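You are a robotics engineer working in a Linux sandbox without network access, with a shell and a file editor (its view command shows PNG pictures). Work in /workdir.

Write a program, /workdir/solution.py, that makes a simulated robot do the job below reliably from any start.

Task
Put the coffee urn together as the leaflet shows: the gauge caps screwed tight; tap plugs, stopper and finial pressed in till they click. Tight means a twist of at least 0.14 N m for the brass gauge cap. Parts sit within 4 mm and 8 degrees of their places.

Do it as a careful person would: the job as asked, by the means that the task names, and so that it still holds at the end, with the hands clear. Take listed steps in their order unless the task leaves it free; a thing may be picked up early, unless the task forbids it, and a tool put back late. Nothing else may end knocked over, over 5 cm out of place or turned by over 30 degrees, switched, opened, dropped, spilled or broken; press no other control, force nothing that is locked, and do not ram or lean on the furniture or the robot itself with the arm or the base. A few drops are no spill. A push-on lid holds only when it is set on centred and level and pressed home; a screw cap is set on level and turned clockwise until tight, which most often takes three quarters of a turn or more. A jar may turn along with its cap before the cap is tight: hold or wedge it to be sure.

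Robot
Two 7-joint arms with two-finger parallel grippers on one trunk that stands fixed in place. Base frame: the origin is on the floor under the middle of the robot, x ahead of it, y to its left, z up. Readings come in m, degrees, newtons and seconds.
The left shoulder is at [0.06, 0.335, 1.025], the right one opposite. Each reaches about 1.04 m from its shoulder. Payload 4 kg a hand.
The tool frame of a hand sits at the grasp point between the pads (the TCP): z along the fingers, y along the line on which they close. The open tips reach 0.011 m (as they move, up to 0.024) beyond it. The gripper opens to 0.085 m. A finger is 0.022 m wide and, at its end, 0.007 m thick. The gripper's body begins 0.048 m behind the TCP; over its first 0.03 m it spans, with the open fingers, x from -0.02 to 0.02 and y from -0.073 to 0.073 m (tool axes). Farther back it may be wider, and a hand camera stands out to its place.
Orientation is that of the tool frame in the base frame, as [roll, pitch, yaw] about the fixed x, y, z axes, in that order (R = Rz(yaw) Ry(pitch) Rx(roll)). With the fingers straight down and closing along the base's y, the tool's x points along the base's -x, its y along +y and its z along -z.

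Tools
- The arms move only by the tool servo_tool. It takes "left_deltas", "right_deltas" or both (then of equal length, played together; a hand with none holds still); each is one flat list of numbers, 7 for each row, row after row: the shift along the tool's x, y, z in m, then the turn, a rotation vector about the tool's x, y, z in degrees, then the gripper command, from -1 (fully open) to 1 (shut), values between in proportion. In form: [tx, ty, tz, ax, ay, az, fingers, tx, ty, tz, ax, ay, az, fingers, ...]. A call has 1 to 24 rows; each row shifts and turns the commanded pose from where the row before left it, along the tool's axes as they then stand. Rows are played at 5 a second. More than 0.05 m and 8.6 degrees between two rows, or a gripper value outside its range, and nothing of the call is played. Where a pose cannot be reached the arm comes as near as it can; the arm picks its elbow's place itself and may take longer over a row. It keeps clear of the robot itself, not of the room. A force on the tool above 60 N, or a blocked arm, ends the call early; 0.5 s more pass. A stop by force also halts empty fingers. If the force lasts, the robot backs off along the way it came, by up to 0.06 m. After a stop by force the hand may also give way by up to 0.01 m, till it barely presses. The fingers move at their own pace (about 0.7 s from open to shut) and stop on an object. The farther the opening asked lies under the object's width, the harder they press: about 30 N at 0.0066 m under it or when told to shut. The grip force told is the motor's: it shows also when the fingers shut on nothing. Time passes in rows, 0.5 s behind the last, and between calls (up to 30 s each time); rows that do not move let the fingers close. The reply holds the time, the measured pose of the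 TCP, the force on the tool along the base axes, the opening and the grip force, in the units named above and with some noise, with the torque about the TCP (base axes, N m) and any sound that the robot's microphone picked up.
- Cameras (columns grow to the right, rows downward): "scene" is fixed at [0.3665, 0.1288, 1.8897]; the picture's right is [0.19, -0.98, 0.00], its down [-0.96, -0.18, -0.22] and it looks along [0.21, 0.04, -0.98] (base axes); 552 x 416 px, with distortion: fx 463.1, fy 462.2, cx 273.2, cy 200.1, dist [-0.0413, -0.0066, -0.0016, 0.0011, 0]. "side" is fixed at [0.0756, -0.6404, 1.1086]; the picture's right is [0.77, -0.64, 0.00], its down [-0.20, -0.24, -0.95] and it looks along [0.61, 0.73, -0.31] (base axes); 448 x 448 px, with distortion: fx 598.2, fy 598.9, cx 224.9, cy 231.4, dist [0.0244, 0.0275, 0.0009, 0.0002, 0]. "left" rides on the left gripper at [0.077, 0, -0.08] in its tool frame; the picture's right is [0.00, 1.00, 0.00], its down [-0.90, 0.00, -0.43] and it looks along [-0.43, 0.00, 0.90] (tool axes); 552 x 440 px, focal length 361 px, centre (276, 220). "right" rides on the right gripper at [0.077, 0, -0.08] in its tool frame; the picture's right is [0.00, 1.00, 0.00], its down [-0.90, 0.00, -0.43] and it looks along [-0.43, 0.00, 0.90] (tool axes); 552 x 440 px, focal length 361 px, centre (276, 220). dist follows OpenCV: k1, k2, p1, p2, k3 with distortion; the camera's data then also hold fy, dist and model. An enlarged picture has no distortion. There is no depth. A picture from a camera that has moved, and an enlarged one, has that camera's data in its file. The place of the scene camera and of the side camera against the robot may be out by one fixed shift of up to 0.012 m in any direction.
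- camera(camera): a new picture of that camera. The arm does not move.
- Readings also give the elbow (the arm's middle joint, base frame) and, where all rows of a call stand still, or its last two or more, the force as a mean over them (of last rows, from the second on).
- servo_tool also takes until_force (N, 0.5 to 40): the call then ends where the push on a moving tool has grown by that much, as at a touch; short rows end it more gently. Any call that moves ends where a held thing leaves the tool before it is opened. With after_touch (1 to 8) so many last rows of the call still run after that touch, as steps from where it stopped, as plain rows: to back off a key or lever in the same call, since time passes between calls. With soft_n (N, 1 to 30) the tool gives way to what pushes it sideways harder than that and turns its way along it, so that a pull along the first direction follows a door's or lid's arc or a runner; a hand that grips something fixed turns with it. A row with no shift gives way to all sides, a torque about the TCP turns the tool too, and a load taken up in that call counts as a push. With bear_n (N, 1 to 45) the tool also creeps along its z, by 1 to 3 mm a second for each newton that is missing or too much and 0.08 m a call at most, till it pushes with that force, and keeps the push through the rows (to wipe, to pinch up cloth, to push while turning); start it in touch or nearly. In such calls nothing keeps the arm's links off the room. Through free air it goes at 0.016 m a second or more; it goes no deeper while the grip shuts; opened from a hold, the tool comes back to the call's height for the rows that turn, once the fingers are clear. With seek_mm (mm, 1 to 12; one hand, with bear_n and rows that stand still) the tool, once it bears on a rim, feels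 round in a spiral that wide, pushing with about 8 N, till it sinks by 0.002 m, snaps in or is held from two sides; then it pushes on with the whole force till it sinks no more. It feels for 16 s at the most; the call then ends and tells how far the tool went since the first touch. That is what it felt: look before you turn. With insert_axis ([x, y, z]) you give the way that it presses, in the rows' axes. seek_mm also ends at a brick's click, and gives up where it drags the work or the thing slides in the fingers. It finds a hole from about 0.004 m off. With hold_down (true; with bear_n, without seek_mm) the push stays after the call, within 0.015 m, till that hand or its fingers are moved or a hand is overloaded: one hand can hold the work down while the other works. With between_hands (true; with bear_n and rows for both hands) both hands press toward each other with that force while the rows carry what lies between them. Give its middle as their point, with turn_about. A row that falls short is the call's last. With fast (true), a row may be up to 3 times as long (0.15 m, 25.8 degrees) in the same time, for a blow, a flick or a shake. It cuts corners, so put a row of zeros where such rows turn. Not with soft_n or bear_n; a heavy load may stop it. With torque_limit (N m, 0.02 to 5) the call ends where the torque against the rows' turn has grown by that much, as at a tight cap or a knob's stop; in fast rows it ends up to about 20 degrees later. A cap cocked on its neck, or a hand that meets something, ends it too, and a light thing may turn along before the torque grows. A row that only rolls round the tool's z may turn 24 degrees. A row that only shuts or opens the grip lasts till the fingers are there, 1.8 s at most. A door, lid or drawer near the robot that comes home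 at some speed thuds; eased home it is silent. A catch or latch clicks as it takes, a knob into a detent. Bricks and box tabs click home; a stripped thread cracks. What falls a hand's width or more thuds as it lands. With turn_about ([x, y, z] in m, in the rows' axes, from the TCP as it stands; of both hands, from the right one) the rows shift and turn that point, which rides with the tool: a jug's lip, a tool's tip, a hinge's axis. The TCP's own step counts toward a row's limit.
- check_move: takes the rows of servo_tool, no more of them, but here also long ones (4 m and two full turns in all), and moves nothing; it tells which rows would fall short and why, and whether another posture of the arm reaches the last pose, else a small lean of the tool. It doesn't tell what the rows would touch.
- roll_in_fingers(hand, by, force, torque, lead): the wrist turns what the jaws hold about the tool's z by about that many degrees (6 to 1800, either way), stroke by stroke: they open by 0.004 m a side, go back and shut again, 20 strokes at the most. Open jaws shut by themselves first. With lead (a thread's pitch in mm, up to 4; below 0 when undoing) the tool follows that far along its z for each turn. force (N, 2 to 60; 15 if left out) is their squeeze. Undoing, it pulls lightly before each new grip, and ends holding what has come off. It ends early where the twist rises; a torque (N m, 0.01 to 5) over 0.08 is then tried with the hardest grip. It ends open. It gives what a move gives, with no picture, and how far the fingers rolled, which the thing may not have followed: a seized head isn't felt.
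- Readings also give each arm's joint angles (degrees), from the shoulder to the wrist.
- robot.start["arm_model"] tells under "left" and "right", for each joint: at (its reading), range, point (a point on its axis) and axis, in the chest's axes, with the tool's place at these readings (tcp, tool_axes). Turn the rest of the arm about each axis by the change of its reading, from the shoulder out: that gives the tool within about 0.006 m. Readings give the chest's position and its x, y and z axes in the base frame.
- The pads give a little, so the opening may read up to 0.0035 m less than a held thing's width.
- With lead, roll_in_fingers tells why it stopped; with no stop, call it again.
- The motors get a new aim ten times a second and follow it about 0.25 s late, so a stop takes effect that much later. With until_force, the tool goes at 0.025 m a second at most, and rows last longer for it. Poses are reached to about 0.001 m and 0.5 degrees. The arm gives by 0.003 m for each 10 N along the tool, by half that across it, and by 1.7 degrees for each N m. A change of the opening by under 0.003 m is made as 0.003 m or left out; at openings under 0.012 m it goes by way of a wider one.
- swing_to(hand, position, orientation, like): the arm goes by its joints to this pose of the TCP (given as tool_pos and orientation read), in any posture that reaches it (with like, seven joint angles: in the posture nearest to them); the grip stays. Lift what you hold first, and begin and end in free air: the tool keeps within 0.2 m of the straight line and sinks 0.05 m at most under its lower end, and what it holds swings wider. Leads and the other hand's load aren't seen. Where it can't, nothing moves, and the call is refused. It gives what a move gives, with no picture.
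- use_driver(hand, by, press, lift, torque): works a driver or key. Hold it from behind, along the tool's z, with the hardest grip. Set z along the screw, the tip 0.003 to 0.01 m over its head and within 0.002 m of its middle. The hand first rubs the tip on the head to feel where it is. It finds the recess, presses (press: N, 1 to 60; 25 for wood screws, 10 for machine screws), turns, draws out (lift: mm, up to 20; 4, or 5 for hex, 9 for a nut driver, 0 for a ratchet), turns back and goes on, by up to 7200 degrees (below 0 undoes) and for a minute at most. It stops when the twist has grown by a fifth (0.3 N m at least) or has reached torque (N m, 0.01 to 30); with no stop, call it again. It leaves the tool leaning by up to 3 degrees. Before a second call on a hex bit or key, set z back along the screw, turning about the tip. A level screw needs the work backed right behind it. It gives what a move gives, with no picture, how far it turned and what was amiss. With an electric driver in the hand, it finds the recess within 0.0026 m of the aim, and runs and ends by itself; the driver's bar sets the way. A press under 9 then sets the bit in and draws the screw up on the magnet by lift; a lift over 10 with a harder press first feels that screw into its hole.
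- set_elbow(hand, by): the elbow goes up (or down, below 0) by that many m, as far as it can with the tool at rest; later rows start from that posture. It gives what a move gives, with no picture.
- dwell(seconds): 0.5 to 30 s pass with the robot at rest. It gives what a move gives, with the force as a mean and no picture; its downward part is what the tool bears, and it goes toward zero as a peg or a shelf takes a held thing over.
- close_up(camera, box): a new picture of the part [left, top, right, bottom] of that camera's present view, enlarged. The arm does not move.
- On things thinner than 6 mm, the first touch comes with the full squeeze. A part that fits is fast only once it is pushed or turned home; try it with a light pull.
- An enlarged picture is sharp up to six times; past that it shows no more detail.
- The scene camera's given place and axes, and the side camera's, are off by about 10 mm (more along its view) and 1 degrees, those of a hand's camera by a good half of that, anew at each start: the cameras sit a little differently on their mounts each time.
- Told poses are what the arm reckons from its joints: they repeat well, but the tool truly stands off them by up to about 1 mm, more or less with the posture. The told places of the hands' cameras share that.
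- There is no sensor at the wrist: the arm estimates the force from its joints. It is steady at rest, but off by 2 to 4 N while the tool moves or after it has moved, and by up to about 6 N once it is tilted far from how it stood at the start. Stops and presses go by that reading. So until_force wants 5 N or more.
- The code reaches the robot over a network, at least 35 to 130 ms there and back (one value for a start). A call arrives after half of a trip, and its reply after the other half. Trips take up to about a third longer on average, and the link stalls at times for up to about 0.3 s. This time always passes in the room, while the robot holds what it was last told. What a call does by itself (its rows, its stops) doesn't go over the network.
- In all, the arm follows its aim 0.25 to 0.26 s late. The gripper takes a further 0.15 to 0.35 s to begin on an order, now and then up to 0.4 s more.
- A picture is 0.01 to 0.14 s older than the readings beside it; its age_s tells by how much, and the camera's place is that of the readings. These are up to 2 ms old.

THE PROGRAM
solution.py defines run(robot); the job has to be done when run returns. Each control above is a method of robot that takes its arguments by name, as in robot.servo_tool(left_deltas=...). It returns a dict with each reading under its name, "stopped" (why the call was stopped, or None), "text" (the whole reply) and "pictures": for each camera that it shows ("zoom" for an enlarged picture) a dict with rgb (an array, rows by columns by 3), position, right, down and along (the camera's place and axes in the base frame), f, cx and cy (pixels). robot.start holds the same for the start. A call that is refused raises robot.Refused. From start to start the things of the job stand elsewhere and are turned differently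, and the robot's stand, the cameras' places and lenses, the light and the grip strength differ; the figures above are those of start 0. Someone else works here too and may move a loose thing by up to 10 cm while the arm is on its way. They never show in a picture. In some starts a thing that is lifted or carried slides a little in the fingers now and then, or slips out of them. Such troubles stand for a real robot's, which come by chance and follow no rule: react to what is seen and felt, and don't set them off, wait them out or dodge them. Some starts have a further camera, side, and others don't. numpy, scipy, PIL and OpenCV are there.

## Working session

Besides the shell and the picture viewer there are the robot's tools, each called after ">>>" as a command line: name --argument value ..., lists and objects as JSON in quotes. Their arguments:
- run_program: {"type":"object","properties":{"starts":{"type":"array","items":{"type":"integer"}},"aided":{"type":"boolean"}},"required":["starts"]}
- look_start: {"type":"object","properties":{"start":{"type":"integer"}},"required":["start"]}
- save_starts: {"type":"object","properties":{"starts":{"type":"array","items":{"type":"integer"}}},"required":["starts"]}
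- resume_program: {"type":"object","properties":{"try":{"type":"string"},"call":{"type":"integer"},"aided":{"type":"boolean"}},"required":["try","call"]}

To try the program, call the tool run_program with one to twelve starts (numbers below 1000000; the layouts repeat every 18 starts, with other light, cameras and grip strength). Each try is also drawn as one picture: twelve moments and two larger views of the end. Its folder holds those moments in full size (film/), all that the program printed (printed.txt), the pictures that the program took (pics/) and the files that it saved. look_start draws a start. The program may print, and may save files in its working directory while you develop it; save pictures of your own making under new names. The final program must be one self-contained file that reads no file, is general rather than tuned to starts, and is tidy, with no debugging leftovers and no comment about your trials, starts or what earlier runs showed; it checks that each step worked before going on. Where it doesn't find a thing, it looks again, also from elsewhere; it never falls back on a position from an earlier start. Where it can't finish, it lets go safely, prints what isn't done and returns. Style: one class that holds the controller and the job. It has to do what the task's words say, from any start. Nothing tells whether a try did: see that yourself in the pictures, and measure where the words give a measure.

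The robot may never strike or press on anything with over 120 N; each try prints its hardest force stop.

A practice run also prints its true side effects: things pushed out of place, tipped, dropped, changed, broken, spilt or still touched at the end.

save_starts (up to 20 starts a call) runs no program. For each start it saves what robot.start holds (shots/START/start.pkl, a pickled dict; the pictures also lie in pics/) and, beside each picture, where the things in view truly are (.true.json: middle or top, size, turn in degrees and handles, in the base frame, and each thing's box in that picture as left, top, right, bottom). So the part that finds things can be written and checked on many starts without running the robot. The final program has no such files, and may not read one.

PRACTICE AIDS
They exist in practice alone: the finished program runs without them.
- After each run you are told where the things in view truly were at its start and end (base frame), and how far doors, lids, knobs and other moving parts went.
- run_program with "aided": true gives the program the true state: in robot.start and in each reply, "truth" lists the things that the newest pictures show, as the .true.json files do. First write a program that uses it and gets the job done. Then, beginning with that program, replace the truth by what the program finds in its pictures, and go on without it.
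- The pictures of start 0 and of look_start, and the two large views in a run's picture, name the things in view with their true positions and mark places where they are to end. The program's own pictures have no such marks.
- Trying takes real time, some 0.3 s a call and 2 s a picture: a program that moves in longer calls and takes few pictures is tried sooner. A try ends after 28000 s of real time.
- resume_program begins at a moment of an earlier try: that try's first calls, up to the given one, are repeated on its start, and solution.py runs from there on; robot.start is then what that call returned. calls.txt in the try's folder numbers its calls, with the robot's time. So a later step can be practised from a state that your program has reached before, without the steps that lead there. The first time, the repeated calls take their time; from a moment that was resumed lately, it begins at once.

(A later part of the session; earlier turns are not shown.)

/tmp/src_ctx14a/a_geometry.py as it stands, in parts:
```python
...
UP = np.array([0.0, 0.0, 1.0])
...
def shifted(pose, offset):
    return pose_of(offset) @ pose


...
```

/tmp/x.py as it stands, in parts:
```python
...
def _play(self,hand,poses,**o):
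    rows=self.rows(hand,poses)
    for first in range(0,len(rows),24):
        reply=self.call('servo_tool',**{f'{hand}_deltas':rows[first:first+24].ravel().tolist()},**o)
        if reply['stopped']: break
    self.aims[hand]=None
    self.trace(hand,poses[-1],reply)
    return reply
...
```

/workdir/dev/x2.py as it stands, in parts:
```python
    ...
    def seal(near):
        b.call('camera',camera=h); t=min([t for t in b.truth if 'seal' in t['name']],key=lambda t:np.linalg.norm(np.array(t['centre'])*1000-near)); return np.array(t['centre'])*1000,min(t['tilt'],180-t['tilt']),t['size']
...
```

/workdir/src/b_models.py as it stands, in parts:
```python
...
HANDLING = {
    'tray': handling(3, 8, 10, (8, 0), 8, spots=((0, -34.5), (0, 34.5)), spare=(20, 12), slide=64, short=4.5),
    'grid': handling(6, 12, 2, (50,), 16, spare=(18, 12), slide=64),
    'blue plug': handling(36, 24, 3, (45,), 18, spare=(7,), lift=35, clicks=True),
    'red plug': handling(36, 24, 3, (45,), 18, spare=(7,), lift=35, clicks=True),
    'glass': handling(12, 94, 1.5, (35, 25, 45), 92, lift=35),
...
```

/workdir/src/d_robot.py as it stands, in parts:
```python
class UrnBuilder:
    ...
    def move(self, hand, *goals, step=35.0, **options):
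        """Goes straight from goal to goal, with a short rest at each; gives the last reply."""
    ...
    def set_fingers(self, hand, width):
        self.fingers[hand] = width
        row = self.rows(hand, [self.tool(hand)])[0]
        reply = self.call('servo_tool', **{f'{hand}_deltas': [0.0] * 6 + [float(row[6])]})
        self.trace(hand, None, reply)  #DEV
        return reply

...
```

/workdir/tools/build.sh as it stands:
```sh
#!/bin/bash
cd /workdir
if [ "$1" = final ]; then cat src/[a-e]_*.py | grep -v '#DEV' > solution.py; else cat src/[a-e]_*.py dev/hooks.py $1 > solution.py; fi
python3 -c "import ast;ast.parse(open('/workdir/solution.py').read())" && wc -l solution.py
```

```bash
cd /workdir; cat dev/seal_exp.py; cat src/e_job.py
```

```text
CAP[0]=EXP_TIME
RNG=np.random.default_rng(int(time.time()*1000)%100000)
def _truth_seal(self,near):
    c=[t for t in self.truth or [] if t['name']==NAMES['seal']]
    if not c: return None,0
    t=min(c,key=lambda t:np.linalg.norm(np.array(t['centre'])*1000-near))
    return np.array(t['centre'])*1000,min(t['tilt'],180-t['tilt'])
def _play(self,hand,poses,**o):
    rows=self.rows(hand,poses)
    for first in range(0,len(rows),24):
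        reply=self.call('servo_tool',**{f'{hand}_deltas':rows[first:first+24].ravel().tolist()},**o)
        if reply['stopped']: break
    self.aims[hand]=None
    self.trace(hand,poses[-1],reply)
    return reply
def _slip_on(self,seal,home):
    how=HANDLING['seal']; hand=seal.hand; v=self.variant; R=self.rec
    R['err']=RNG.normal(0,SIGMA,2).round(1); home=shifted(home,(*R['err'],0))
    mid=apply(home@seal.in_hand,UP*4.5); R['mid']=mid
    self.move(hand,shifted(home,UP*(how.entry+0.5)),step=2)
    R['e0']=(self.tool(hand)-home)[:2,3].round(1)
    SLIDE(self,seal,home,v)
    R['ez']=round((self.tool(hand)-home)[2,3],1); R['w']=round(self.width(hand),1); R['g']=self.state[hand+'_gripper_force']
    self.ease_off(hand)
    p,t=_truth_seal(self,mid); R['held']=(round(p[2]-919),t)
    return True
def _sticks(self,seal,home):
    hand,how,R=seal.hand,HANDLING['seal'],self.rec
    self.call('dwell',seconds=0.5)
    p,t=_truth_seal(self,R['mid']); R['free']=(round(p[2]-919),t)
    if AFTER: AFTER(self,seal,home,self.variant)
    p,t=_truth_seal(self,R['mid']); R['end']=(round(p[2]-919),t)
    print('REC',self.vname,{k:(v.tolist() if isinstance(v,np.ndarray) else v) for k,v in R.items() if k!='mid'},flush=True)
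    if p[2]<900: self.lost=True; return False
    self.move(hand,shifted(home,UP*(p[2]-919+0.7)),step=4,until_force=8)
    self.set_fingers(hand,15.5)
    self.move(hand,shifted(self.tool(hand),UP*18),step=5)
    self.set_fingers(hand,12)
    return True
UrnBuilder.slip_on=_slip_on; UrnBuilder.sticks=_sticks
_keep0=UrnBuilder.keep
def _keep2(self,view):
    _keep0(self,view); del self.views[:-KEEP]
UrnBuilder.keep=_keep2
def _assemble(self,steps):
    self.park('right')
    for hand in SIDES: self.persist(3,self.prepare,hand)
    for hand,number in itertools.product(reversed(SIDES),(2,1)):
        if any(self.missing(kind) for kind in SURE): self.take_stock(self.overview(hand,number))
    for step in LEAFLET[4:6]: self.persist(20,self.put_in,*step)
    urn=self.one_of('urn'); names=list(VARIANTS); fails=0
    for trial in itertools.count():
        self.awkward=[]; self.lost=False
        seat=LEAFLET[6+trial//len(names)%2][2]; self.vname=names[trial%len(names)]; self.variant=VARIANTS[self.vname]; self.rec={'gauge':trial//len(names)%2}
        try:
            if not self.held:
                if not self.loose('seal'):
                    self.overview('right',0)
                    c=[t for t in self.truth if t['name']==NAMES['seal'] and t['centre'][2]<0.727 and t['centre'][1]<0.02 and t['centre'][0]>0.49]
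                    if not c: return
                    for t in c: self.things.append(SimpleNamespace(kind='seal',seated=False,pose=upright(*np.array(t['centre'][:2])*1000,self.table)))
                self.pick(self.plan('seal',urn,seat))
            part=self.held
            if part.final: self.place(urn,seat)
            if self.lost: self.forget(part)
        except RuntimeError as e:
            if 'stuck' not in str(e):
                print('TROUBLE',e); fails+=1
                if fails>12: return
        if self.held:
            part=self.held
            try:
                self.check_grip(self.look(part.hand)) if not self.grips_something(part.hand) else None
                self.set_down()
                self.look(part.hand)
                p,t=_truth_seal(self,part.pose[:3,3])
                if p is not None and t<10 and p[2]<727: self.things.append(SimpleNamespace(kind='seal',seated=False,pose=upright(*p[:2],self.table)))
                else: print('LYING',p,t)
            except RuntimeError as e: print('TROUBLE',e)
UrnBuilder.assemble=_assemble

    # ------------------------------------------------------------ planning

    def cheapest(self, hand, part, grip, options, load=False):
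        """The best of the options, once reach and room along each way from the part into free air are counted in."""
        for option in options:
            option.cost += self.strain(hand, option.way)
        best, obstacles, least = SimpleNamespace(cost=np.inf), self.obstacles(part), -2.5 if self.held else 0.3
        for option in sorted(options, key=lambda option: option.cost):
            if option.cost >= best.cost:
                break
            way, opened = option.way, hand_skin(round(option.opening))
            if self.gaps(opened, way[:1], obstacles, 1).min() < least:
                continue
            first, *later = [between(a, b, 12) for a, b in zip(way, way[1:])]
            later = sum(later, []) + [shifted(way[-1], UP * rise) for rise in range(30, 240, 30)]
            gaps = np.r_[self.gaps(hand_skin(round(grip.width)), way[:1], obstacles, 7),
                         self.gaps(opened, way[:1] + first + later, obstacles, 7)]
            if gaps.min() < least:
                continue
            if load:
                carried = [shifted(pose, option.lift) @ inverse(grip.pose) for pose in first * option.slanted + later]
                if self.gaps(skin_of(part.kind), carried, obstacles, 1).min() < -1:
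                    continue
            option.cost += (np.maximum(7 - gaps, 0) ** 2).sum() / 6
            best = min(best, option, key=lambda option: option.cost)
        return best

    def plan_pick(self, hand, part, grip, home=None):
        """The way from the grasp into free air, with the opening and the part's pose that go with it.

        An oblong part is taken so that it needs little turning to get the tool to its home pose.
        """
        how, wide, options = HANDLING[part.kind], part.kind in WIDE, []
        narrowest, obstacles = hand_skin(round(grip.width + how.spare[-1])), self.obstacles(part)
        for pose in spins(part.kind, part.pose):
            grasp = pose @ grip.pose
            askew = 0 if wide else abs(grasp[2, 1])
            if grasp[2, 2] > -0.4 or askew > 0.35 or self.gaps(narrowest, [grasp], obstacles, 1).min() < 0:
                continue
            turn = gap_between(grasp, home)[1] if home is not None and part.kind in OBLONG else 0
            off, back = how.lift * (pose[:3, 2] if wide else UP), np.cross(grasp[:3, 1], UP)
            retreats = [(0, 0 * back), (3, 35 * back), (4, 70 * back)]
            if how.slide:
                retreats.append((9, self.way_out(part.kind)))
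            routes = [(cost, off, off + UP * 15 + retreat, False) for cost, retreat in retreats]
            routes += [(10, -25 * grasp[:3, 2], -length * grasp[:3, 2], True) for length in (60, 110) if not wide]
            for (cost, near, far, slanted), (rank, spare) in itertools.product(routes, enumerate(how.spare)):
                options.append(SimpleNamespace(
                    cost=cost + 2 * rank + 40 * askew + turn / 25, pose=pose, opening=grip.width + spare,
                    way=[grasp, shifted(grasp, near), shifted(grasp, far)], lift=how.lift * UP - off, slanted=slanted))
        return self.cheapest(hand, part, grip, options, load=True)

    def plan_place(self, hand, part, grip, base, seat):
        """The way from the seat back into free air, with the opening and the seat as turned for this hand."""
        how, options = HANDLING[part.kind], []
        for pose in spins(part.kind, seat):
            home = base.pose @ pose @ grip.pose
            way = [home, shifted(home, UP * (how.entry + 5))]
            way.append(shifted(way[-1], self.way_out(part.kind)))
            if home[2, 2] < 0.2:
                options.append(SimpleNamespace(cost=0, way=way, opening=grip.width + how.spare[-1], seat=pose))
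        return self.cheapest(hand, part, grip, options)

    def plan_set_down(self, hand, part, grip):
        """The way up from the roomiest place on the hand's half of the table, with the part as upright as can be."""
        spots = np.array([(x, MIDDLE + y * SIDES[hand]) for x in range(560, 681, 20) for y in range(140, 381, 20)])
        taken = np.vstack([apply(thing.pose, skin_of(thing.kind)[::3]) for thing in self.things if thing is not part])
        room = np.linalg.norm(spots[:, None] - taken[:, :2], axis=2).min(1)
        spot = spots[np.argmax(np.minimum(room, 110) - 0.02 * np.linalg.norm(spots - spots.mean(0), axis=1))]
        options = []
        for (lean, rest), yaw in itertools.product(rests(part.kind), range(0, 360, 20)):
            down = upright(*spot, self.table, yaw) @ rest @ grip.pose
            next_grasp = pose_of((*spot, self.table + 50), hand_axes(yaw, 90 - lean))
            if downward(down):
                cost = lean / 2 + (min(self.strain(hand, [next_grasp]), 40) if 0 < lean < 180 else 0)
                options.append(SimpleNamespace(cost=cost, way=[down, shifted(down, UP * 40)],
                                               opening=grip.width + HANDLING[part.kind].spare[-1]))
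        return self.cheapest(hand, part, grip, options)

    def way_out(self, kind):
        """From just over a part's entry to where the way up is free."""
        slide = HANDLING[kind].slide
        return -slide * self.one_of('urn').pose[:3, 0] if slide else UP * 18

    def plan(self, kind, base, seat):
        """Which loose part to take, with which hand and how: for its seat, or else for a better place on the table."""
        in_the_way = [part for part in self.loose(kind) if gap_between(part.pose, base.pose @ seat)[0] < 20]
        for final in (True, False):
            plans = []
            for grip, part, hand in itertools.product(sorted(grips(kind, final), key=lambda grip: grip.cost),
                                                      in_the_way or self.loose(kind), SIDES):
                if grip.cost >= min((plan.cost for plan in plans), default=np.inf) or len(plans) > 11:
                    break
                if (part.pose[1, 3] - MIDDLE) * SIDES[hand] < -120:
                    continue
                if final:
                    end = self.plan_place(hand, part, grip, base, seat)
                    plan = self.plan_pick(hand, part, grip, end.way[0]) if end.cost < np.inf else end
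                else:
                    plan = self.plan_pick(hand, part, grip)
                    end = self.plan_set_down(hand, part, grip) if plan.cost < np.inf else plan
                cost = grip.cost + plan.cost + end.cost
                if cost < np.inf:
                    plans.append(altered(plan, cost=cost, hand=hand, part=part, grip=grip, final=final))
            if plans:
                return min(plans, key=lambda plan: plan.cost)
        for part in self.loose(kind):
            self.forget(part)
        raise RuntimeError(f'there is no room to take the {kind}')

    # ------------------------------------------------------------ taking a part

    def loose(self, kind):
        return [thing for thing in self.things if thing.kind == kind and not thing.seated]

    def find(self, kind, seat, attempt):
        """Makes sure that a loose part of this kind is known and still there, looking from more places if need be."""
        side = self.loose(kind)[0].pose[1, 3] if self.loose(kind) else self.last_seen[kind]
        hands = sorted(SIDES, key=lambda hand: -SIDES[hand] * (side - MIDDLE))
        if kind in self.fallen and self.missing(kind) and abs(self.last_seen[kind] - seat[1, 3]) < 100:
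            self.search_seat(hands[0], kind, seat)
            if any(gap_between(part.pose, seat)[0] < 15 for part in self.loose(kind)):
                return
        numbers = np.roll(range(len(VIEWPOINTS)), -(attempt // 2))
        for some in (numbers[:2], numbers[2:]):
            for hand, number in itertools.product(hands, some):
                view = self.overview(hand, number)
                self.take_stock(view)
                if self.missing(kind) and (kind in self.fallen or not self.loose(kind)):
                    self.search_fallen(view, kind)
                if self.loose(kind):
                    return
        raise LookupError(f'the {kind} is nowhere to be seen')

    def pick(self, plan):
        """Takes a part as planned, after a last look at where it is."""
        hand, part, grip = plan.hand, plan.part, plan.grip
        self.note('pick', part.kind, hand, plan.cost, plan.opening, yaw_of(plan.pose), lean_of(grip.pose))  #DEV
        if lean_of(part.pose) > 10 or not plan.final: self.note('!', 'lean', lean_of(part.pose), 'final', plan.final, 'w', grip.width, 'world', 180 - lean_of(plan.way[0]))  #DEV
        self.fingers[hand] = plan.opening
        self.travel(hand, plan.way[-1])
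        view = self.look(hand)
        pose, quality = self.follow(view, part, 5)
        self.note('before', pose[:3, 3] - part.pose[:3, 3], quality, self.true(part.kind, pose))  #DEV
        if quality < 0.6 * SURE[part.kind]:
            part.pose, quality = self.follow(view, part, 16)
            if quality < 1.3 * SURE[part.kind]:
                self.forget(part)
            raise RuntimeError(f'the {part.kind} is not where it was')
        if part.kind == 'cap':
            reverse, rival = self.settle(view, part, flipped('cap', pose), 2)
            if rival > quality + 0.08:
                part.pose = reverse
                raise RuntimeError('the cap lies the other way round')
        way, part.pose = [pose @ inverse(part.pose) @ step for step in plan.way], pose
        self.go(hand, way[1], step=15)
        self.move(hand, way[0], step=10, until_force=8)
        grasp = self.tool(hand)
        if gap_between(grasp, way[0])[0] < 3:
            self.set_fingers(hand, grip.squeeze)
        if not self.grips_something(hand) or abs(self.width(hand) - grip.width + 0.3) > grip.slack:
            self.set_fingers(hand, plan.opening)
            self.move(hand, *way[1:], step=12)
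            self.awkward.append((hand, way[-1]))
            self.forget(part, fallen=True)
            raise RuntimeError(f'the fingers did not get round the {part.kind}')
        part.in_hand = inverse(grasp) @ way[0] @ inverse(grip.pose)
        part.in_hand[1, 3] = inverse(grip.pose)[1, 3]
        perched = part.kind == 'seal' and pose[2, 3] > self.table + 150  # On the end of a glass it may sit askew.
        part.hand, part.grip, part.final, self.held = hand, grip, plan.final and not perched, part
        lifted = [shifted(step, plan.lift) for step in way[1:]]
        if self.move(hand, *lifted, step=12)['stopped']:
            self.move(hand, lifted[-1], step=12, until_force=10)
        self.check_grip(self.look(hand))

    def check_grip(self, view):
        """Makes sure that the part is still in the fingers, and measures how it sits there."""
        part = self.held
        form, known = SHAPES[part.kind], view.tool @ part.in_hand
< truncated lines 262-303 >
...se, base.pose, 3, spot, by_colour=False)
        for depth in (-3, 3, -6, 6) if quality < 0.48 else ():
            other, rival = self.settle(view, base, shifted(base.pose, UP * depth), 5, spot, by_colour=False)
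            if rival > quality + 0.1:
                pose, quality = other, rival
        self.note('base', base.kind, apply(pose, spot) - apply(base.pose, spot), yaw_of(pose), quality)  #DEV
        if quality > 0.38:
            self.carry_along(base, pose)
        return quality > 0.38

    def check_base(self, view, base, seat):
        """Makes sure that the thing that a part goes on is still in its place."""
        if not self.remeasure(view, base, seat[:3, 3]):
            if base.kind != 'urn':
                self.forget(base, fallen=True)
            raise RuntimeError(f'the {base.kind} is not to be seen where it was')

    def place(self, base, seat):
        """Brings the held part into its seat on the base and lets it go."""
        part, hand, how = self.held, self.held.hand, HANDLING[self.held.kind]
        plan = self.plan_place(hand, part, altered(part.grip, pose=inverse(part.in_hand)), base, seat)
        if plan.cost == np.inf:
            part.final = False
            raise RuntimeError(f'there is no room to put the {part.kind} in as it is held')

        def above(height, aside=(0, 0, 0)):
            home = base.pose @ plan.seat
            home = upright(*home[:3, 3] - how.short * base.pose[:3, 0], yaw_of(home))
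            return shifted(home, UP * height + aside) @ inverse(part.in_hand)

        def look():
            view = self.look(hand)
            self.check_grip(view)
            self.check_base(view, base, plan.seat)

        self.note('place', plan.cost, yaw_of(plan.seat))  #DEV
        self.travel(hand, plan.way[-1])
        look()
        outside = self.way_out(part.kind) * (how.slide > 0)
        try:
            if how.slide:
                self.go(hand, above(how.entry + 6, outside), step=10)
            for aside in TRIES_ASIDE:
                self.go(hand, above(how.entry + 6, aside + 0.6 * outside), step=10, until_force=10)
                look()
                self.go(hand, above(how.entry + 4, aside), step=10, until_force=10)
                if (self.slip_on if how.squeeze else self.insert)(part, above(0, aside)):
                    break
                self.move(hand, above(how.entry + 6, aside), step=10, until_force=10)
                self.aims[hand] = None
            else:
                part.final = False
                raise RuntimeError(f'the {part.kind} does not go into its seat')
            if how.short:
                self.move(hand, shifted(self.tool(hand), (how.short + 1.5) * base.pose[:3, 0]), step=2, until_force=6)
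            self.set_fingers(hand, plan.opening)
            if how.squeeze and self.sticks(part, above(0)):
                part.final = False
                raise RuntimeError(f'the {part.kind} got stuck on the end of the glass')
        except RuntimeError:
            self.leave(hand, part.kind, above(how.entry + 6)[2, 3] - self.tool(hand)[2, 3])
            raise
        part.pose, part.seated, self.held = base.pose @ plan.seat, True, None
        self.leave(hand, part.kind)

    def slip_on(self, seal, home):
        """Lets the squeezed seal round out on the end of the glass and slides it down from there."""
        how = HANDLING[seal.kind]
        self.move(seal.hand, shifted(home, UP * (how.entry + 0.5)), step=2)
        self.set_fingers(seal.hand, how.width - 2.2)
        self.move(seal.hand, shifted(home, UP * 0.5), step=1.5, until_force=25)
        self.ease_off(seal.hand)
        self.note('height', 0.0, self.true(seal.kind, self.tool(seal.hand) @ seal.in_hand))  #DEV
        return True

    def sticks(self, seal, home):
        """Feels whether a seal that was let go has stayed above its seat; if so, draws it off the glass."""
        hand, how = seal.hand, HANDLING[seal.kind]
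        opening = self.fingers[hand]
        self.move(hand, shifted(home, UP * 10), step=4)
        self.set_fingers(hand, 14.5)
        stuck = self.grips_something(hand) and self.width(hand) > 14
        self.note('!' if stuck else 'free', self.width(hand), self.true(seal.kind, home @ seal.in_hand))  #DEV
        self.set_fingers(hand, opening)
        if stuck:
            self.move(hand, shifted(home, UP * 5.5), step=4, until_force=8)
            self.set_fingers(hand, 15.5)
            self.move(hand, shifted(home, UP * (how.entry + 4)), step=5)
            self.set_fingers(hand, how.squeeze - 1)
        return stuck

    def insert(self, part, home):
        """Lowers the tool from just over the part's guides to its home pose; tells whether the part went in."""
        hand, how = part.hand, HANDLING[part.kind]

        def height():
            return self.tool(hand)[2, 3] - home[2, 3]

        self.clicked = False
        for _ in range(3):
            levels = [level for level in (how.entry - 8, 17) if 2 < level < min(how.entry, height()) - 5]
            for level in levels + [-1.5]:
                if self.move(hand, shifted(home, UP * level), step=8, until_force=8)['stopped']:
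                    break
            self.note('height', height(), self.true(part.kind, self.tool(hand) @ part.in_hand))  #DEV
            before = height()
            if before < (7 if how.clicks else 3) or self.clicked or how.slide or part.kind == 'glass' and before > 85:
                break
            self.feel_for_hole(hand)
            if height() > before - 1.5:
                break
            home[:2, 3] = self.tool(hand)[:2, 3]
        # A part that has slid down or sagged in the fingers arrives early.
        arrived = height() < (3.5 if part.kind in WIDE and part.kind != 'tray' else min(how.entry - 1, 12))
        for force in (22, 36):
            if arrived and how.clicks and not self.clicked:
                self.move(hand, shifted(home, -UP * 28), step=4, until_force=force)
        self.ease_off(hand)
        return self.clicked if how.clicks else arrived

    def leave(self, hand, kind, lift=24):
        """Draws the hand back from a part's seat."""
        lifted = shifted(self.tool(hand), UP * lift)
        self.move(hand, lifted, self.within_reach(hand, shifted(lifted, self.way_out(kind))), step=12)

    def inspect(self, hand, part):
        """The pose of a part near its seat as measured from two viewpoints, and how well they bear it out."""
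        first = self.look(hand)
        if part.kind in WIDE:
            self.remeasure(first, self.one_of('urn'), UP * 198)
        pose, quality = self.settle(first, part, part.pose, 4)
        raised = shifted(self.tool(hand), UP * 15)
        self.move(hand, raised, shifted(raised, 110 * np.cross(raised[:3, 1], UP)))
        second = self.look(hand)
        pose, support = triangulate(first, second, SHAPES[part.kind], pose, np.arange(-3, 13), self.obstacles(part))
        self.mark(second, SHAPES[part.kind], pose, self.obstacles(part), support)  #DEV
        self.note('seated', part.kind, pose[:3, 3] - part.pose[:3, 3], quality, support, self.true(part.kind, pose, True))  #DEV
        return pose, (quality + support) / 2

    def sits(self, part):
        """Whether a part that was let go shows in its seat."""
        urn, tray = self.one_of('urn'), self.one_of('tray')
        if part.kind == 'grid':
            return grid_sits(self.look(part.hand), tray.pose, part.pose, self.obstacles(part, tray))
        if part.kind == 'tray':
            view = self.view_of_urn(part.hand)
            self.remeasure(view, urn, (-150, 0, 4))
            pose, quality = self.settle(view, part, part.pose, 10)
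            distance, angle = gap_between(pose, part.pose)
            self.note('seated', part.kind, (inverse(urn.pose) @ pose)[:3, 3], quality, self.true(part.kind, pose, True))  #DEV
            part.pose = pose
            return quality > SURE['tray'] and distance < 3.3 and angle < 4
        pose, quality = self.inspect(part.hand, part)
        perched = part.kind == 'seal' and pose[2, 3] > part.pose[2, 3] + 3.5
        off_centre = part.kind in WIDE and np.hypot(*(pose - urn.pose)[:2, 3]) > 3.2
        part.pose[:2, 3] = pose[:2, 3]
        return quality > SURE_SEATED and not perched and not off_centre

    def roll(self, hand, degrees):
        """Turns a cap on its thread; gives the degrees rolled and whether the twist rose to the torque."""
        reply = self.call('roll_in_fingers', hand=hand, by=degrees, force=20, torque=CAP_TORQUE,
                          lead=np.sign(degrees) * CAP_PITCH)
        self.aims[hand] = None
        self.trace(hand, None, reply)  #DEV
        rolled = re.search(r'fingers rolled: -?([\d.]+)', reply['text'])
        return np.sign(degrees) * float(rolled[1] if rolled else 0), 'rose to the torque' in reply['text']

    def tighten(self, cap, attempt):
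        """Screws a cap that rests on its neck down until the twist rises."""
        urn = self.one_of('urn')
        seat = min((upright(*at, 204 + tip_of(28)) for at in GAUGES),
                   key=lambda seat: gap_between(urn.pose @ seat, cap.pose)[0])

        def above(height):
            return pose_of(apply(urn.pose @ seat, UP * height), hand_axes(0, 0))

        hand = min(SIDES, key=lambda hand: self.strain(hand, [above(40)]))
        if attempt:
            self.check_urn(hand)
        self.fingers[hand] = 40
        self.travel(hand, above(40))
        self.check_base(self.look(hand), urn, inverse(urn.pose) @ cap.pose)
        try:
            self.go(hand, above(20), step=15)
            self.go(hand, above(0), step=10, until_force=8)
            for _ in range(3):
                rolled, tight = self.roll(hand, 1500)
                cap.rolled += rolled
                if tight:
                    break
            if tight and cap.rolled < CAP_LEAST_TURN:
                self.roll(hand, -cap.rolled - 60)
                cap.rolled = 0
                raise RuntimeError('the cap sits cocked on its thread')
            if not tight:
                raise RuntimeError('the cap does not get tight')
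        finally:
            self.set_fingers(hand, 42)
            self.leave(hand, 'cap')
        cap.pose = shifted(cap.pose, -UP * CAP_TRAVEL)

    # ------------------------------------------------------------ the job

    def check_urn(self, hand):
        """Looks whether the urn still stands where it did, and finds it anew if not."""
        urn, view = self.one_of('urn'), self.overview(hand, 1)
        if self.settle(view, urn, urn.pose, 2)[1] < 0.4:
            self.carry_along(urn, self.find_urn(view))

    @staticmethod
    def lies_in(part, seat):
        """Whether a round part that needs no pressing was found right in its seat."""
        plain = not HANDLING[part.kind].clicks and part.kind not in OBLONG
        x, y, z = (part.pose - seat)[:3, 3]
        return plain and np.hypot(x, y) < 2.2 and abs(z) < 3.5 and lean_of(part.pose) < 3

    def put_in(self, kind, base_kind, seat, attempt):
        """One attempt at a step of the leaflet, going on from wherever the last one ended."""
        if self.missing(base_kind) or self.loose(base_kind):
            if self.held:
                self.set_down()
            self.persist(8, self.put_in, *next(step for step in LEAFLET if step[0] == base_kind))
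        base = self.one_of(base_kind)
        if self.held is None:
            self.find(kind, base.pose @ seat, attempt)
            for part in self.loose(kind):
                if self.lies_in(part, base.pose @ seat):
                    self.note('!', 'lies in its seat', self.true(kind, part.pose, True))  #DEV
                    part.seated = True
                    return part
            plan = self.plan(kind, base, seat)
            if kind in ('tray', 'pot'):  # The urn is out of sight while these go in.
                if attempt:
                    self.check_urn(plan.hand)
                self.check_base(self.view_of_urn(plan.hand), base, seat)
            self.pick(plan)
        else:
            self.check_grip(self.look(self.held.hand))
            if self.held.final:
                self.check_urn(self.held.hand)
        part = self.held
        if not part.final:
            self.set_down()
            raise RuntimeError(f'the {kind} has to be taken anew')
        self.place(base, seat)
        try:
            if self.sits(part):
                return part
            raise RuntimeError(f'the {kind} does not sit as it should')
        except RuntimeError:
            self.forget(part, fallen=True)
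            raise

    def persist(self, attempts, step, *arguments):
        """Does a step, and tries again where it fails; the step is told how many attempts went before."""
        for attempt in range(attempts):
            try:
                return step(*arguments, attempt)
            except RuntimeError as trouble:
                if attempt == attempts - 1:
                    raise
                print(f'Trying again: {trouble}.')

    def prepare(self, hand, _attempt):
        """Calibrates a hand's camera and finds the parts on its half of the table."""
        self.park(hand)
        self.calibrate_camera(hand)
        self.take_stock(self.overview(hand))

    def assemble(self, steps):
        """Works through the steps, striking off each one that is done."""
        self.park('right')
        for hand in SIDES:
            self.persist(3, self.prepare, hand)
        for hand, number in itertools.product(reversed(SIDES), (2, 1)):
            if any(self.missing(kind) for kind in SURE):
                self.take_stock(self.overview(hand, number))
        while steps:
            self.awkward = []
            part = self.persist(20, self.put_in, *steps[0])
            if part.kind == 'cap':
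                part.rolled = 0
                self.persist(3, self.tighten, part)
            steps.pop(0)

    def withdraw(self, hand, _attempt):
        """Sets down what the hand still holds and takes it clear."""
        if self.held and self.held.hand == hand and self.grips_something(hand):
            self.set_down()
        self.park(hand)

    def build(self):
        """Does the whole job, tells what is not done if it has to stop, and takes the hands clear."""
        steps = list(LEAFLET)
        try:
            self.assemble(steps)
            print('The coffee urn is put together.')
        except Exception as trouble:
            if not isinstance(trouble, (RuntimeError, LookupError)) or isinstance(trouble, (KeyError, IndexError)): print(traceback.format_exc())  #DEV
            print(f'Stopped: {trouble}. Not done: {", ".join(kind for kind, _, _ in steps)}.')
        for hand in SIDES:
            try:
                self.persist(3, self.withdraw, hand)
            except RuntimeError as trouble:
                print(f'The {hand} hand is not clear: {trouble}.')


def run(robot):
    UrnBuilder(robot).build()
```

```bash
cd /workdir; cat > /tmp/an.py <<'E'
import re,sys,glob,collections,numpy as np
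R=collections.defaultdict(list)
for f in sorted(sum([glob.glob(f'runs/{r}_*/out.txt') for r in sys.argv[1:]],[])):
    for l in open(f):
        if l.startswith('REC'):
            _,v,d=l.split(' ',2); d=eval(d); d['f']=f.split('/')[1]; R[v].append(d)
        elif l.startswith(('TROUBLE','LYING')): pass
for v,L in R.items():
    ok=[d for d in L if d['free'][0]<=1 and d['free'][0]>-5]
    print(v,len(L),len(ok),'fell',sum(d['free'][0]<-5 for d in L))
    print('   bad:',[(d['f'][-3:],d['gauge'],d['w'],d['g'],float(d['ez']),d['free']) for d in L if d not in ok])
E
python3 /tmp/an.py 079; grep -c TROUBLE runs/079_*/out.txt; grep -h -E "TROUBLE|LYING" runs/079_*/out.txt | sort | uniq -c; grep -n "seal" src/b_models.py | head -30
```

```text
now 36 23 fell 0
   bad: [('122', 0, 17.1, 1.7, 2.1, (9, 23)), ('122', 0, 16.5, 1.0, 4.9, (6, 70)), ('122', 0, 18.0, 5.5, 1.8, (8, 15)), ('128', 0, 18.2, 7.5, 5.7, (8, 24)), ('134', 0, 17.9, 7.6, 6.6, (8, 26)), ('134', 1, 17.9, 7.6, 4.1, (8, 20)), ('134', 0, 17.6, 0.8, 9.8, (8, 24)), ('134', 1, 16.6, 2.1, 0.3, (8, 20)), ('134', 1, 17.6, 3.3, -0.5, (8, 16)), ('159', 1, 18.2, 6.2, 4.4, (8, 20)), ('179', 0, 18.0, 7.1, 6.4, (9, 33)), ('200', 0, 17.9, 3.8, 2.1, (8, 21)), ('200', 0, 17.9, 4.1, 2.8, (7, 55))]
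w12 34 25 fell 0
   bad: [('122', 0, 16.5, 0.0, 6.5, (8, 50)), ('122', 0, 16.8, 0.6, 5.3, (6, 66)), ('122', 0, 18.0, 5.1, -0.1, (6, 8)), ('128', 0, 17.5, 4.3, 7.5, (8, 48)), ('134', 0, 17.6, 3.7, -0.8, (6, 14)), ('159', 1, 18.9, 6.2, 3.6, (8, 28)), ('159', 0, 19.2, 6.8, 4.1, (5, 90)), ('179', 0, 16.8, 1.5, 0.1, (8, 18)), ('200', 1, 17.9, 3.6, 1.5, (8, 12))]
w12n 31 20 fell 0
   bad: [('122', 0, 15.6, 0.6, 6.0, (6, 63)), ('122', 0, 15.9, 2.8, 5.1, (6, 69)), ('122', 0, 18.0, 8.5, 0.4, (9, 30)), ('128', 0, 18.2, 10.1, 1.8, (4, 8)), ('128', 1, 17.5, 5.5, 3.8, (8, 37)), ('134', 0, 17.9, 13.2, 1.8, (4, 7)), ('134', 1, 17.9, 13.1, 4.4, (6, 10)), ('159', 1, 17.9, 9.6, 2.4, (5, 8)), ('159', 0, 14.1, 2.6, 9.1, (8, 44)), ('200', 1, 17.9, 9.6, 5.3, (9, 26)), ('200', 0, 17.9, 9.4, 4.8, (5, 12))]
w18 31 25 fell 1
   bad: [('122', 0, 18.3, 8.6, 8.5, (7, 11)), ('128', 0, 18.2, 3.6, 9.4, (8, 27)), ('128', 0, 18.2, 7.0, 4.7, (8, 31)), ('134', 0, 17.6, 3.3, 8.7, (8, 33)), ('159', 1, 17.9, 6.0, 3.2, (8, 18)), ('179', 0, 17.1, 0.1, 0.6, (-190, 90))]
runs/079_start122/out.txt:3
runs/079_start128/out.txt:1
runs/079_start134/out.txt:0
runs/079_start159/out.txt:2
runs/079_start179/out.txt:2
runs/079_start200/out.txt:1
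      1 TROUBLE the fingers did not get round the seal
      1 TROUBLE the right hand did not get where it should: stopped in row 12 (right hand): the held thing left the tool; the commanded pose is now the measured one
      1 TROUBLE the right hand did not get where it should: stopped in row 2 (right hand): the held thing left the tool; the commanded pose is now the measured one
      6 TROUBLE the seal has slipped out of the fingers
79:    'seal': lathe([(0, 9.35), (9, 9.35)], bore=(0, 8.3, 6.5), colour='orange',
101:COUNTS = {kind: 2 if kind in ('glass', 'seal', 'cap') else 1 for kind in SHAPES}
106:REVERSIBLE = ('glass', 'seal')
111:LEANS = {'blue plug': (102,), 'red plug': (102,), 'glass': (90,), 'seal': (90,), 'cap': (90, 180),
134:    'seal': handling(18.7, 1, 2, (22, 30, 40), 13, squeeze=13),
149:    'seal': [(4.5, 18.7, ACROSS), (4.5, 9, ENDWAYS)], 'cap': [(14, 27.6, ACROSS), (14, 28, ENDWAYS)],
156:    *((kind, 'urn', upright(*at, z)) for kind, z in (('glass', 103), ('seal', 195), ('cap', 190)) for at in GAUGES),
181:        'blue plug': 0.33, 'red plug': 0.33, 'glass': 0.17, 'stopper': 0.45, 'cap': 0.4, 'finial': 0.5, 'seal': 0.45}
182:SURE_FALLEN = {**dict.fromkeys(SURE, 0.3), 'glass': 0.17, 'seal': 0.42}
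```

```bash
cd /workdir; cat > /tmp/v2.py <<'E'
EXP_TIME=900; SIGMA=0.5; KEEP=60; AFTER=None
VARIANTS={'w18':dict(open=16.5,r=1.8,top=13.5,end=8,n=48,rose=0),'w18d':dict(open=16.5,r=1.8,top=11,end=5,n=48,rose=0),'rose':dict(open=16.5,r=2.4,top=10.5,end=5.5,n=72,rose=1)}
def SLIDE(self,seal,home,v):
    how,hand=HANDLING['seal'],seal.hand
    self.set_fingers(hand,v['open'])
    n=v['n']; k=np.arange(1,n+1)
    a=k*2*np.pi/8; r=v['r']*np.minimum(1,np.minimum(k,n-k)/3)
    if v['rose']: r=r*(0.6+0.4*np.sin(k*2*np.pi/18))
    z=v['top']+(v['end']-v['top'])*k/n
    _play(self,hand,[shifted(home,(r[i]*np.cos(a[i]),r[i]*np.sin(a[i]),z[i])) for i in range(n)],until_force=25)
    self.move(hand,shifted(home,UP*0.5),step=1.5,until_force=25)
E
cat /tmp/v2.py dev/seal_exp.py > /tmp/x.py; tools/build.sh /tmp/x.py; sed -n 70,135p src/b_models.py
```

```text
2083 solution.py
                  boxes=[(-70, 70, -36, 36, 0, 3), (-70, 70, -36, -33, 0, 20), (-70, 70, 33, 36, 0, 20),
                         (-70, -67, -36, 36, 0, 20), (67, 70, -36, 36, 0, 20)],
                  colour='grey', spots=[(x, y, 3) for y in (-20, 0, 20) for x in (-50, -25, 0, 25, 50)]),
    'grid': shape(lines=block(32, 66, 0, 10), boxes=[(-32, 32, -66, 66, 0, 10), (-12, 12, -3, 3, 10, 28)],
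                  colour='black', spots=[(x, y, 10) for x in (-29, 0, 29) for y in range(-63, 64, 21)]),
    'blue plug': plug_shape('blue'),
    'red plug': plug_shape('red'),
    'glass': lathe([(0.5, 5.9), (104, 5.9)], bands=[(z, 6.4) for z in (22, 37.5, 53, 68, 83)],
                   colour='greenish', spots=circle(105, 4.5, 8) + circle(95, 6, 6)),
    'seal': lathe([(0, 9.35), (9, 9.35)], bore=(0, 8.3, 6.5), colour='orange',
                  spots=circle(9, 8) + circle(4.5, 9.4)),
    'cap': lathe([(0, 13.75), (26.3, 13.7), (28, 12.3)], bore=(0, 26, 10.3), colour='brass',
                 spots=circle(28, 8) + circle(14, 14) + circle(0, 12)),
    'stopper': lathe([(0, 10.2), (12, 10.4), (12, 15), (25, 15), (28, 12)], colour='black',
                     spots=circle(28, 8) + circle(19, 15) + circle(0, 6)),
    'pot': lathe([(0, 54), (100, 54), (100, 63), (103, 63), (103, 54), (120, 54)], bore=(3, 118.6, 50.5),
                 colour='grey', spots=circle(103, 59) + circle(3, 30)),
    'basket': lathe([(0, 46.8), (45, 47), (45, 55.85), (48, 55.85), (48, 47), (61, 47)], bore=(38, 59.8, 43.9),
                    rings=[(38, 36.7)], colour='brass', spots=circle(48, 53) + circle(25, 47)),
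    'spreader': lathe([(0, 41.55), (2, 41.55), (2, 3.3), (7, 3.3), (7, 9), (23, 9), (25.5, 7)], colour='black',
                      spots=circle(25.5, 4, 6) + circle(16, 9, 6)),
    'lid': lathe([(0.5, 70), (35.8, 70), (52, 52), (62, 12.3), (78, 12.3), (80, 10.5), (80, 4), (90, 4)],
                 colour='black', spots=circle(80, 8, 6) + circle(70, 12.3, 6)),
    'finial': shape(rings=[(0, 9), (0, 4.5), (13, 9)], sides=[(0, 9, 13, 9)],
                    hull=[point for ring in ((13, 9), (19, 12.2), (26, 11.5), (33.8, 6), (37, 0))
                          for point in circle(*ring, 20)],
                    tubes=[(0, 17, 9, 0), (17, 25, 11.3, 0), (18.5, 20, 12.1, 0), (25, 31, 7.5, 0), (31, 36, 2, 0)],
                    colour='brass', spots=circle(29, 9) + circle(7, 9.1)),
}
FALLEN_SHAPES = {**SHAPES, 'glass': altered(SHAPES['glass'], colour='green', spots=np.array(
    [spot for z in range(12, 100, 16) for spot in circle(z, 5.9, 7)]))}
COUNTS = {kind: 2 if kind in ('glass', 'seal', 'cap') else 1 for kind in SHAPES}
RACK_FEET = {'glass': 5, 'blue plug': 7, 'red plug': 7}
RACK_HOLES = {75: 'glass', 28: 'glass', -22: 'blue plug', -78: 'red plug'}
OBLONG = ('rack', 'tray', 'grid', 'blue plug', 'red plug')
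WIDE = ('tray', 'grid', 'pot', 'basket', 'spreader', 'lid')
REVERSIBLE = ('glass', 'seal')
FLAT = ('tray', 'grid', 'spreader', 'lid')
HELD_BY_RIM = ('pot', 'basket')

# The angles from upright at which a part that has fallen over can come to rest.
LEANS = {'blue plug': (102,), 'red plug': (102,), 'glass': (90,), 'seal': (90,), 'cap': (90, 180),
         'stopper': (66, 90, 180), 'pot': (85,), 'basket': (79,), 'finial': (80,)}


def handling(width, low, back, tilts, entry, spots=((0, 0),), spare=(13, 7), lift=25, slide=0, short=0,
             clicks=False, squeeze=0):
    """How a part is held and put in, in its own frame.

    The fingers close along its y on a spot of this width; the pads' lowest corner is at the height
    low, so far back from the spot. The hand's tilts and spare openings are listed best first. The
    part comes free after the lift, and meets its seat's guides at the entry height; where there is
    no room above the seat, it slides in from so far in front, is let down a little short of its seat
    and pushed home. A soft part is squeezed only to the given opening.
    """
    return SimpleNamespace(**locals())


HANDLING = {
    'tray': handling(3, 8, 10, (8, 0), 8, spots=((0, -34.5), (0, 34.5)), spare=(20, 12), slide=64, short=4.5),
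    'grid': handling(6, 12, 2, (50,), 16, spare=(18, 12), slide=64),
    'blue plug': handling(36, 24, 3, (45,), 18, spare=(7,), lift=35, clicks=True),
    'red plug': handling(36, 24, 3, (45,), 18, spare=(7,), lift=35, clicks=True),
    'glass': handling(12, 94, 1.5, (35, 25, 45), 92, lift=35),
    'seal': handling(18.7, 1, 2, (22, 30, 40), 13, squeeze=13),
    'cap': handling(27.6, 12, 4, (25, 35, 45), 16),
```

```bash
cd /workdir; python3 - <<'E'
s=open('/tmp/v2.py').read()
import re
s=re.sub(r"VARIANTS=.*","VARIANTS={'w18':dict(open=16.5,r=1.8,top=13.5,end=8,n=48,rose=0),'w18L':dict(open=16.5,r=1.8,top=13.5,end=5,n=72,rose=0),'rose':dict(open=16.5,r=2.6,top=13.5,end=7.5,n=72,rose=1)}",s)
open('/tmp/v2.py','w').write(s)
E
cat /tmp/v2.py dev/seal_exp.py > /tmp/x.py; tools/build.sh /tmp/x.py
```

```text
2083 solution.py
```

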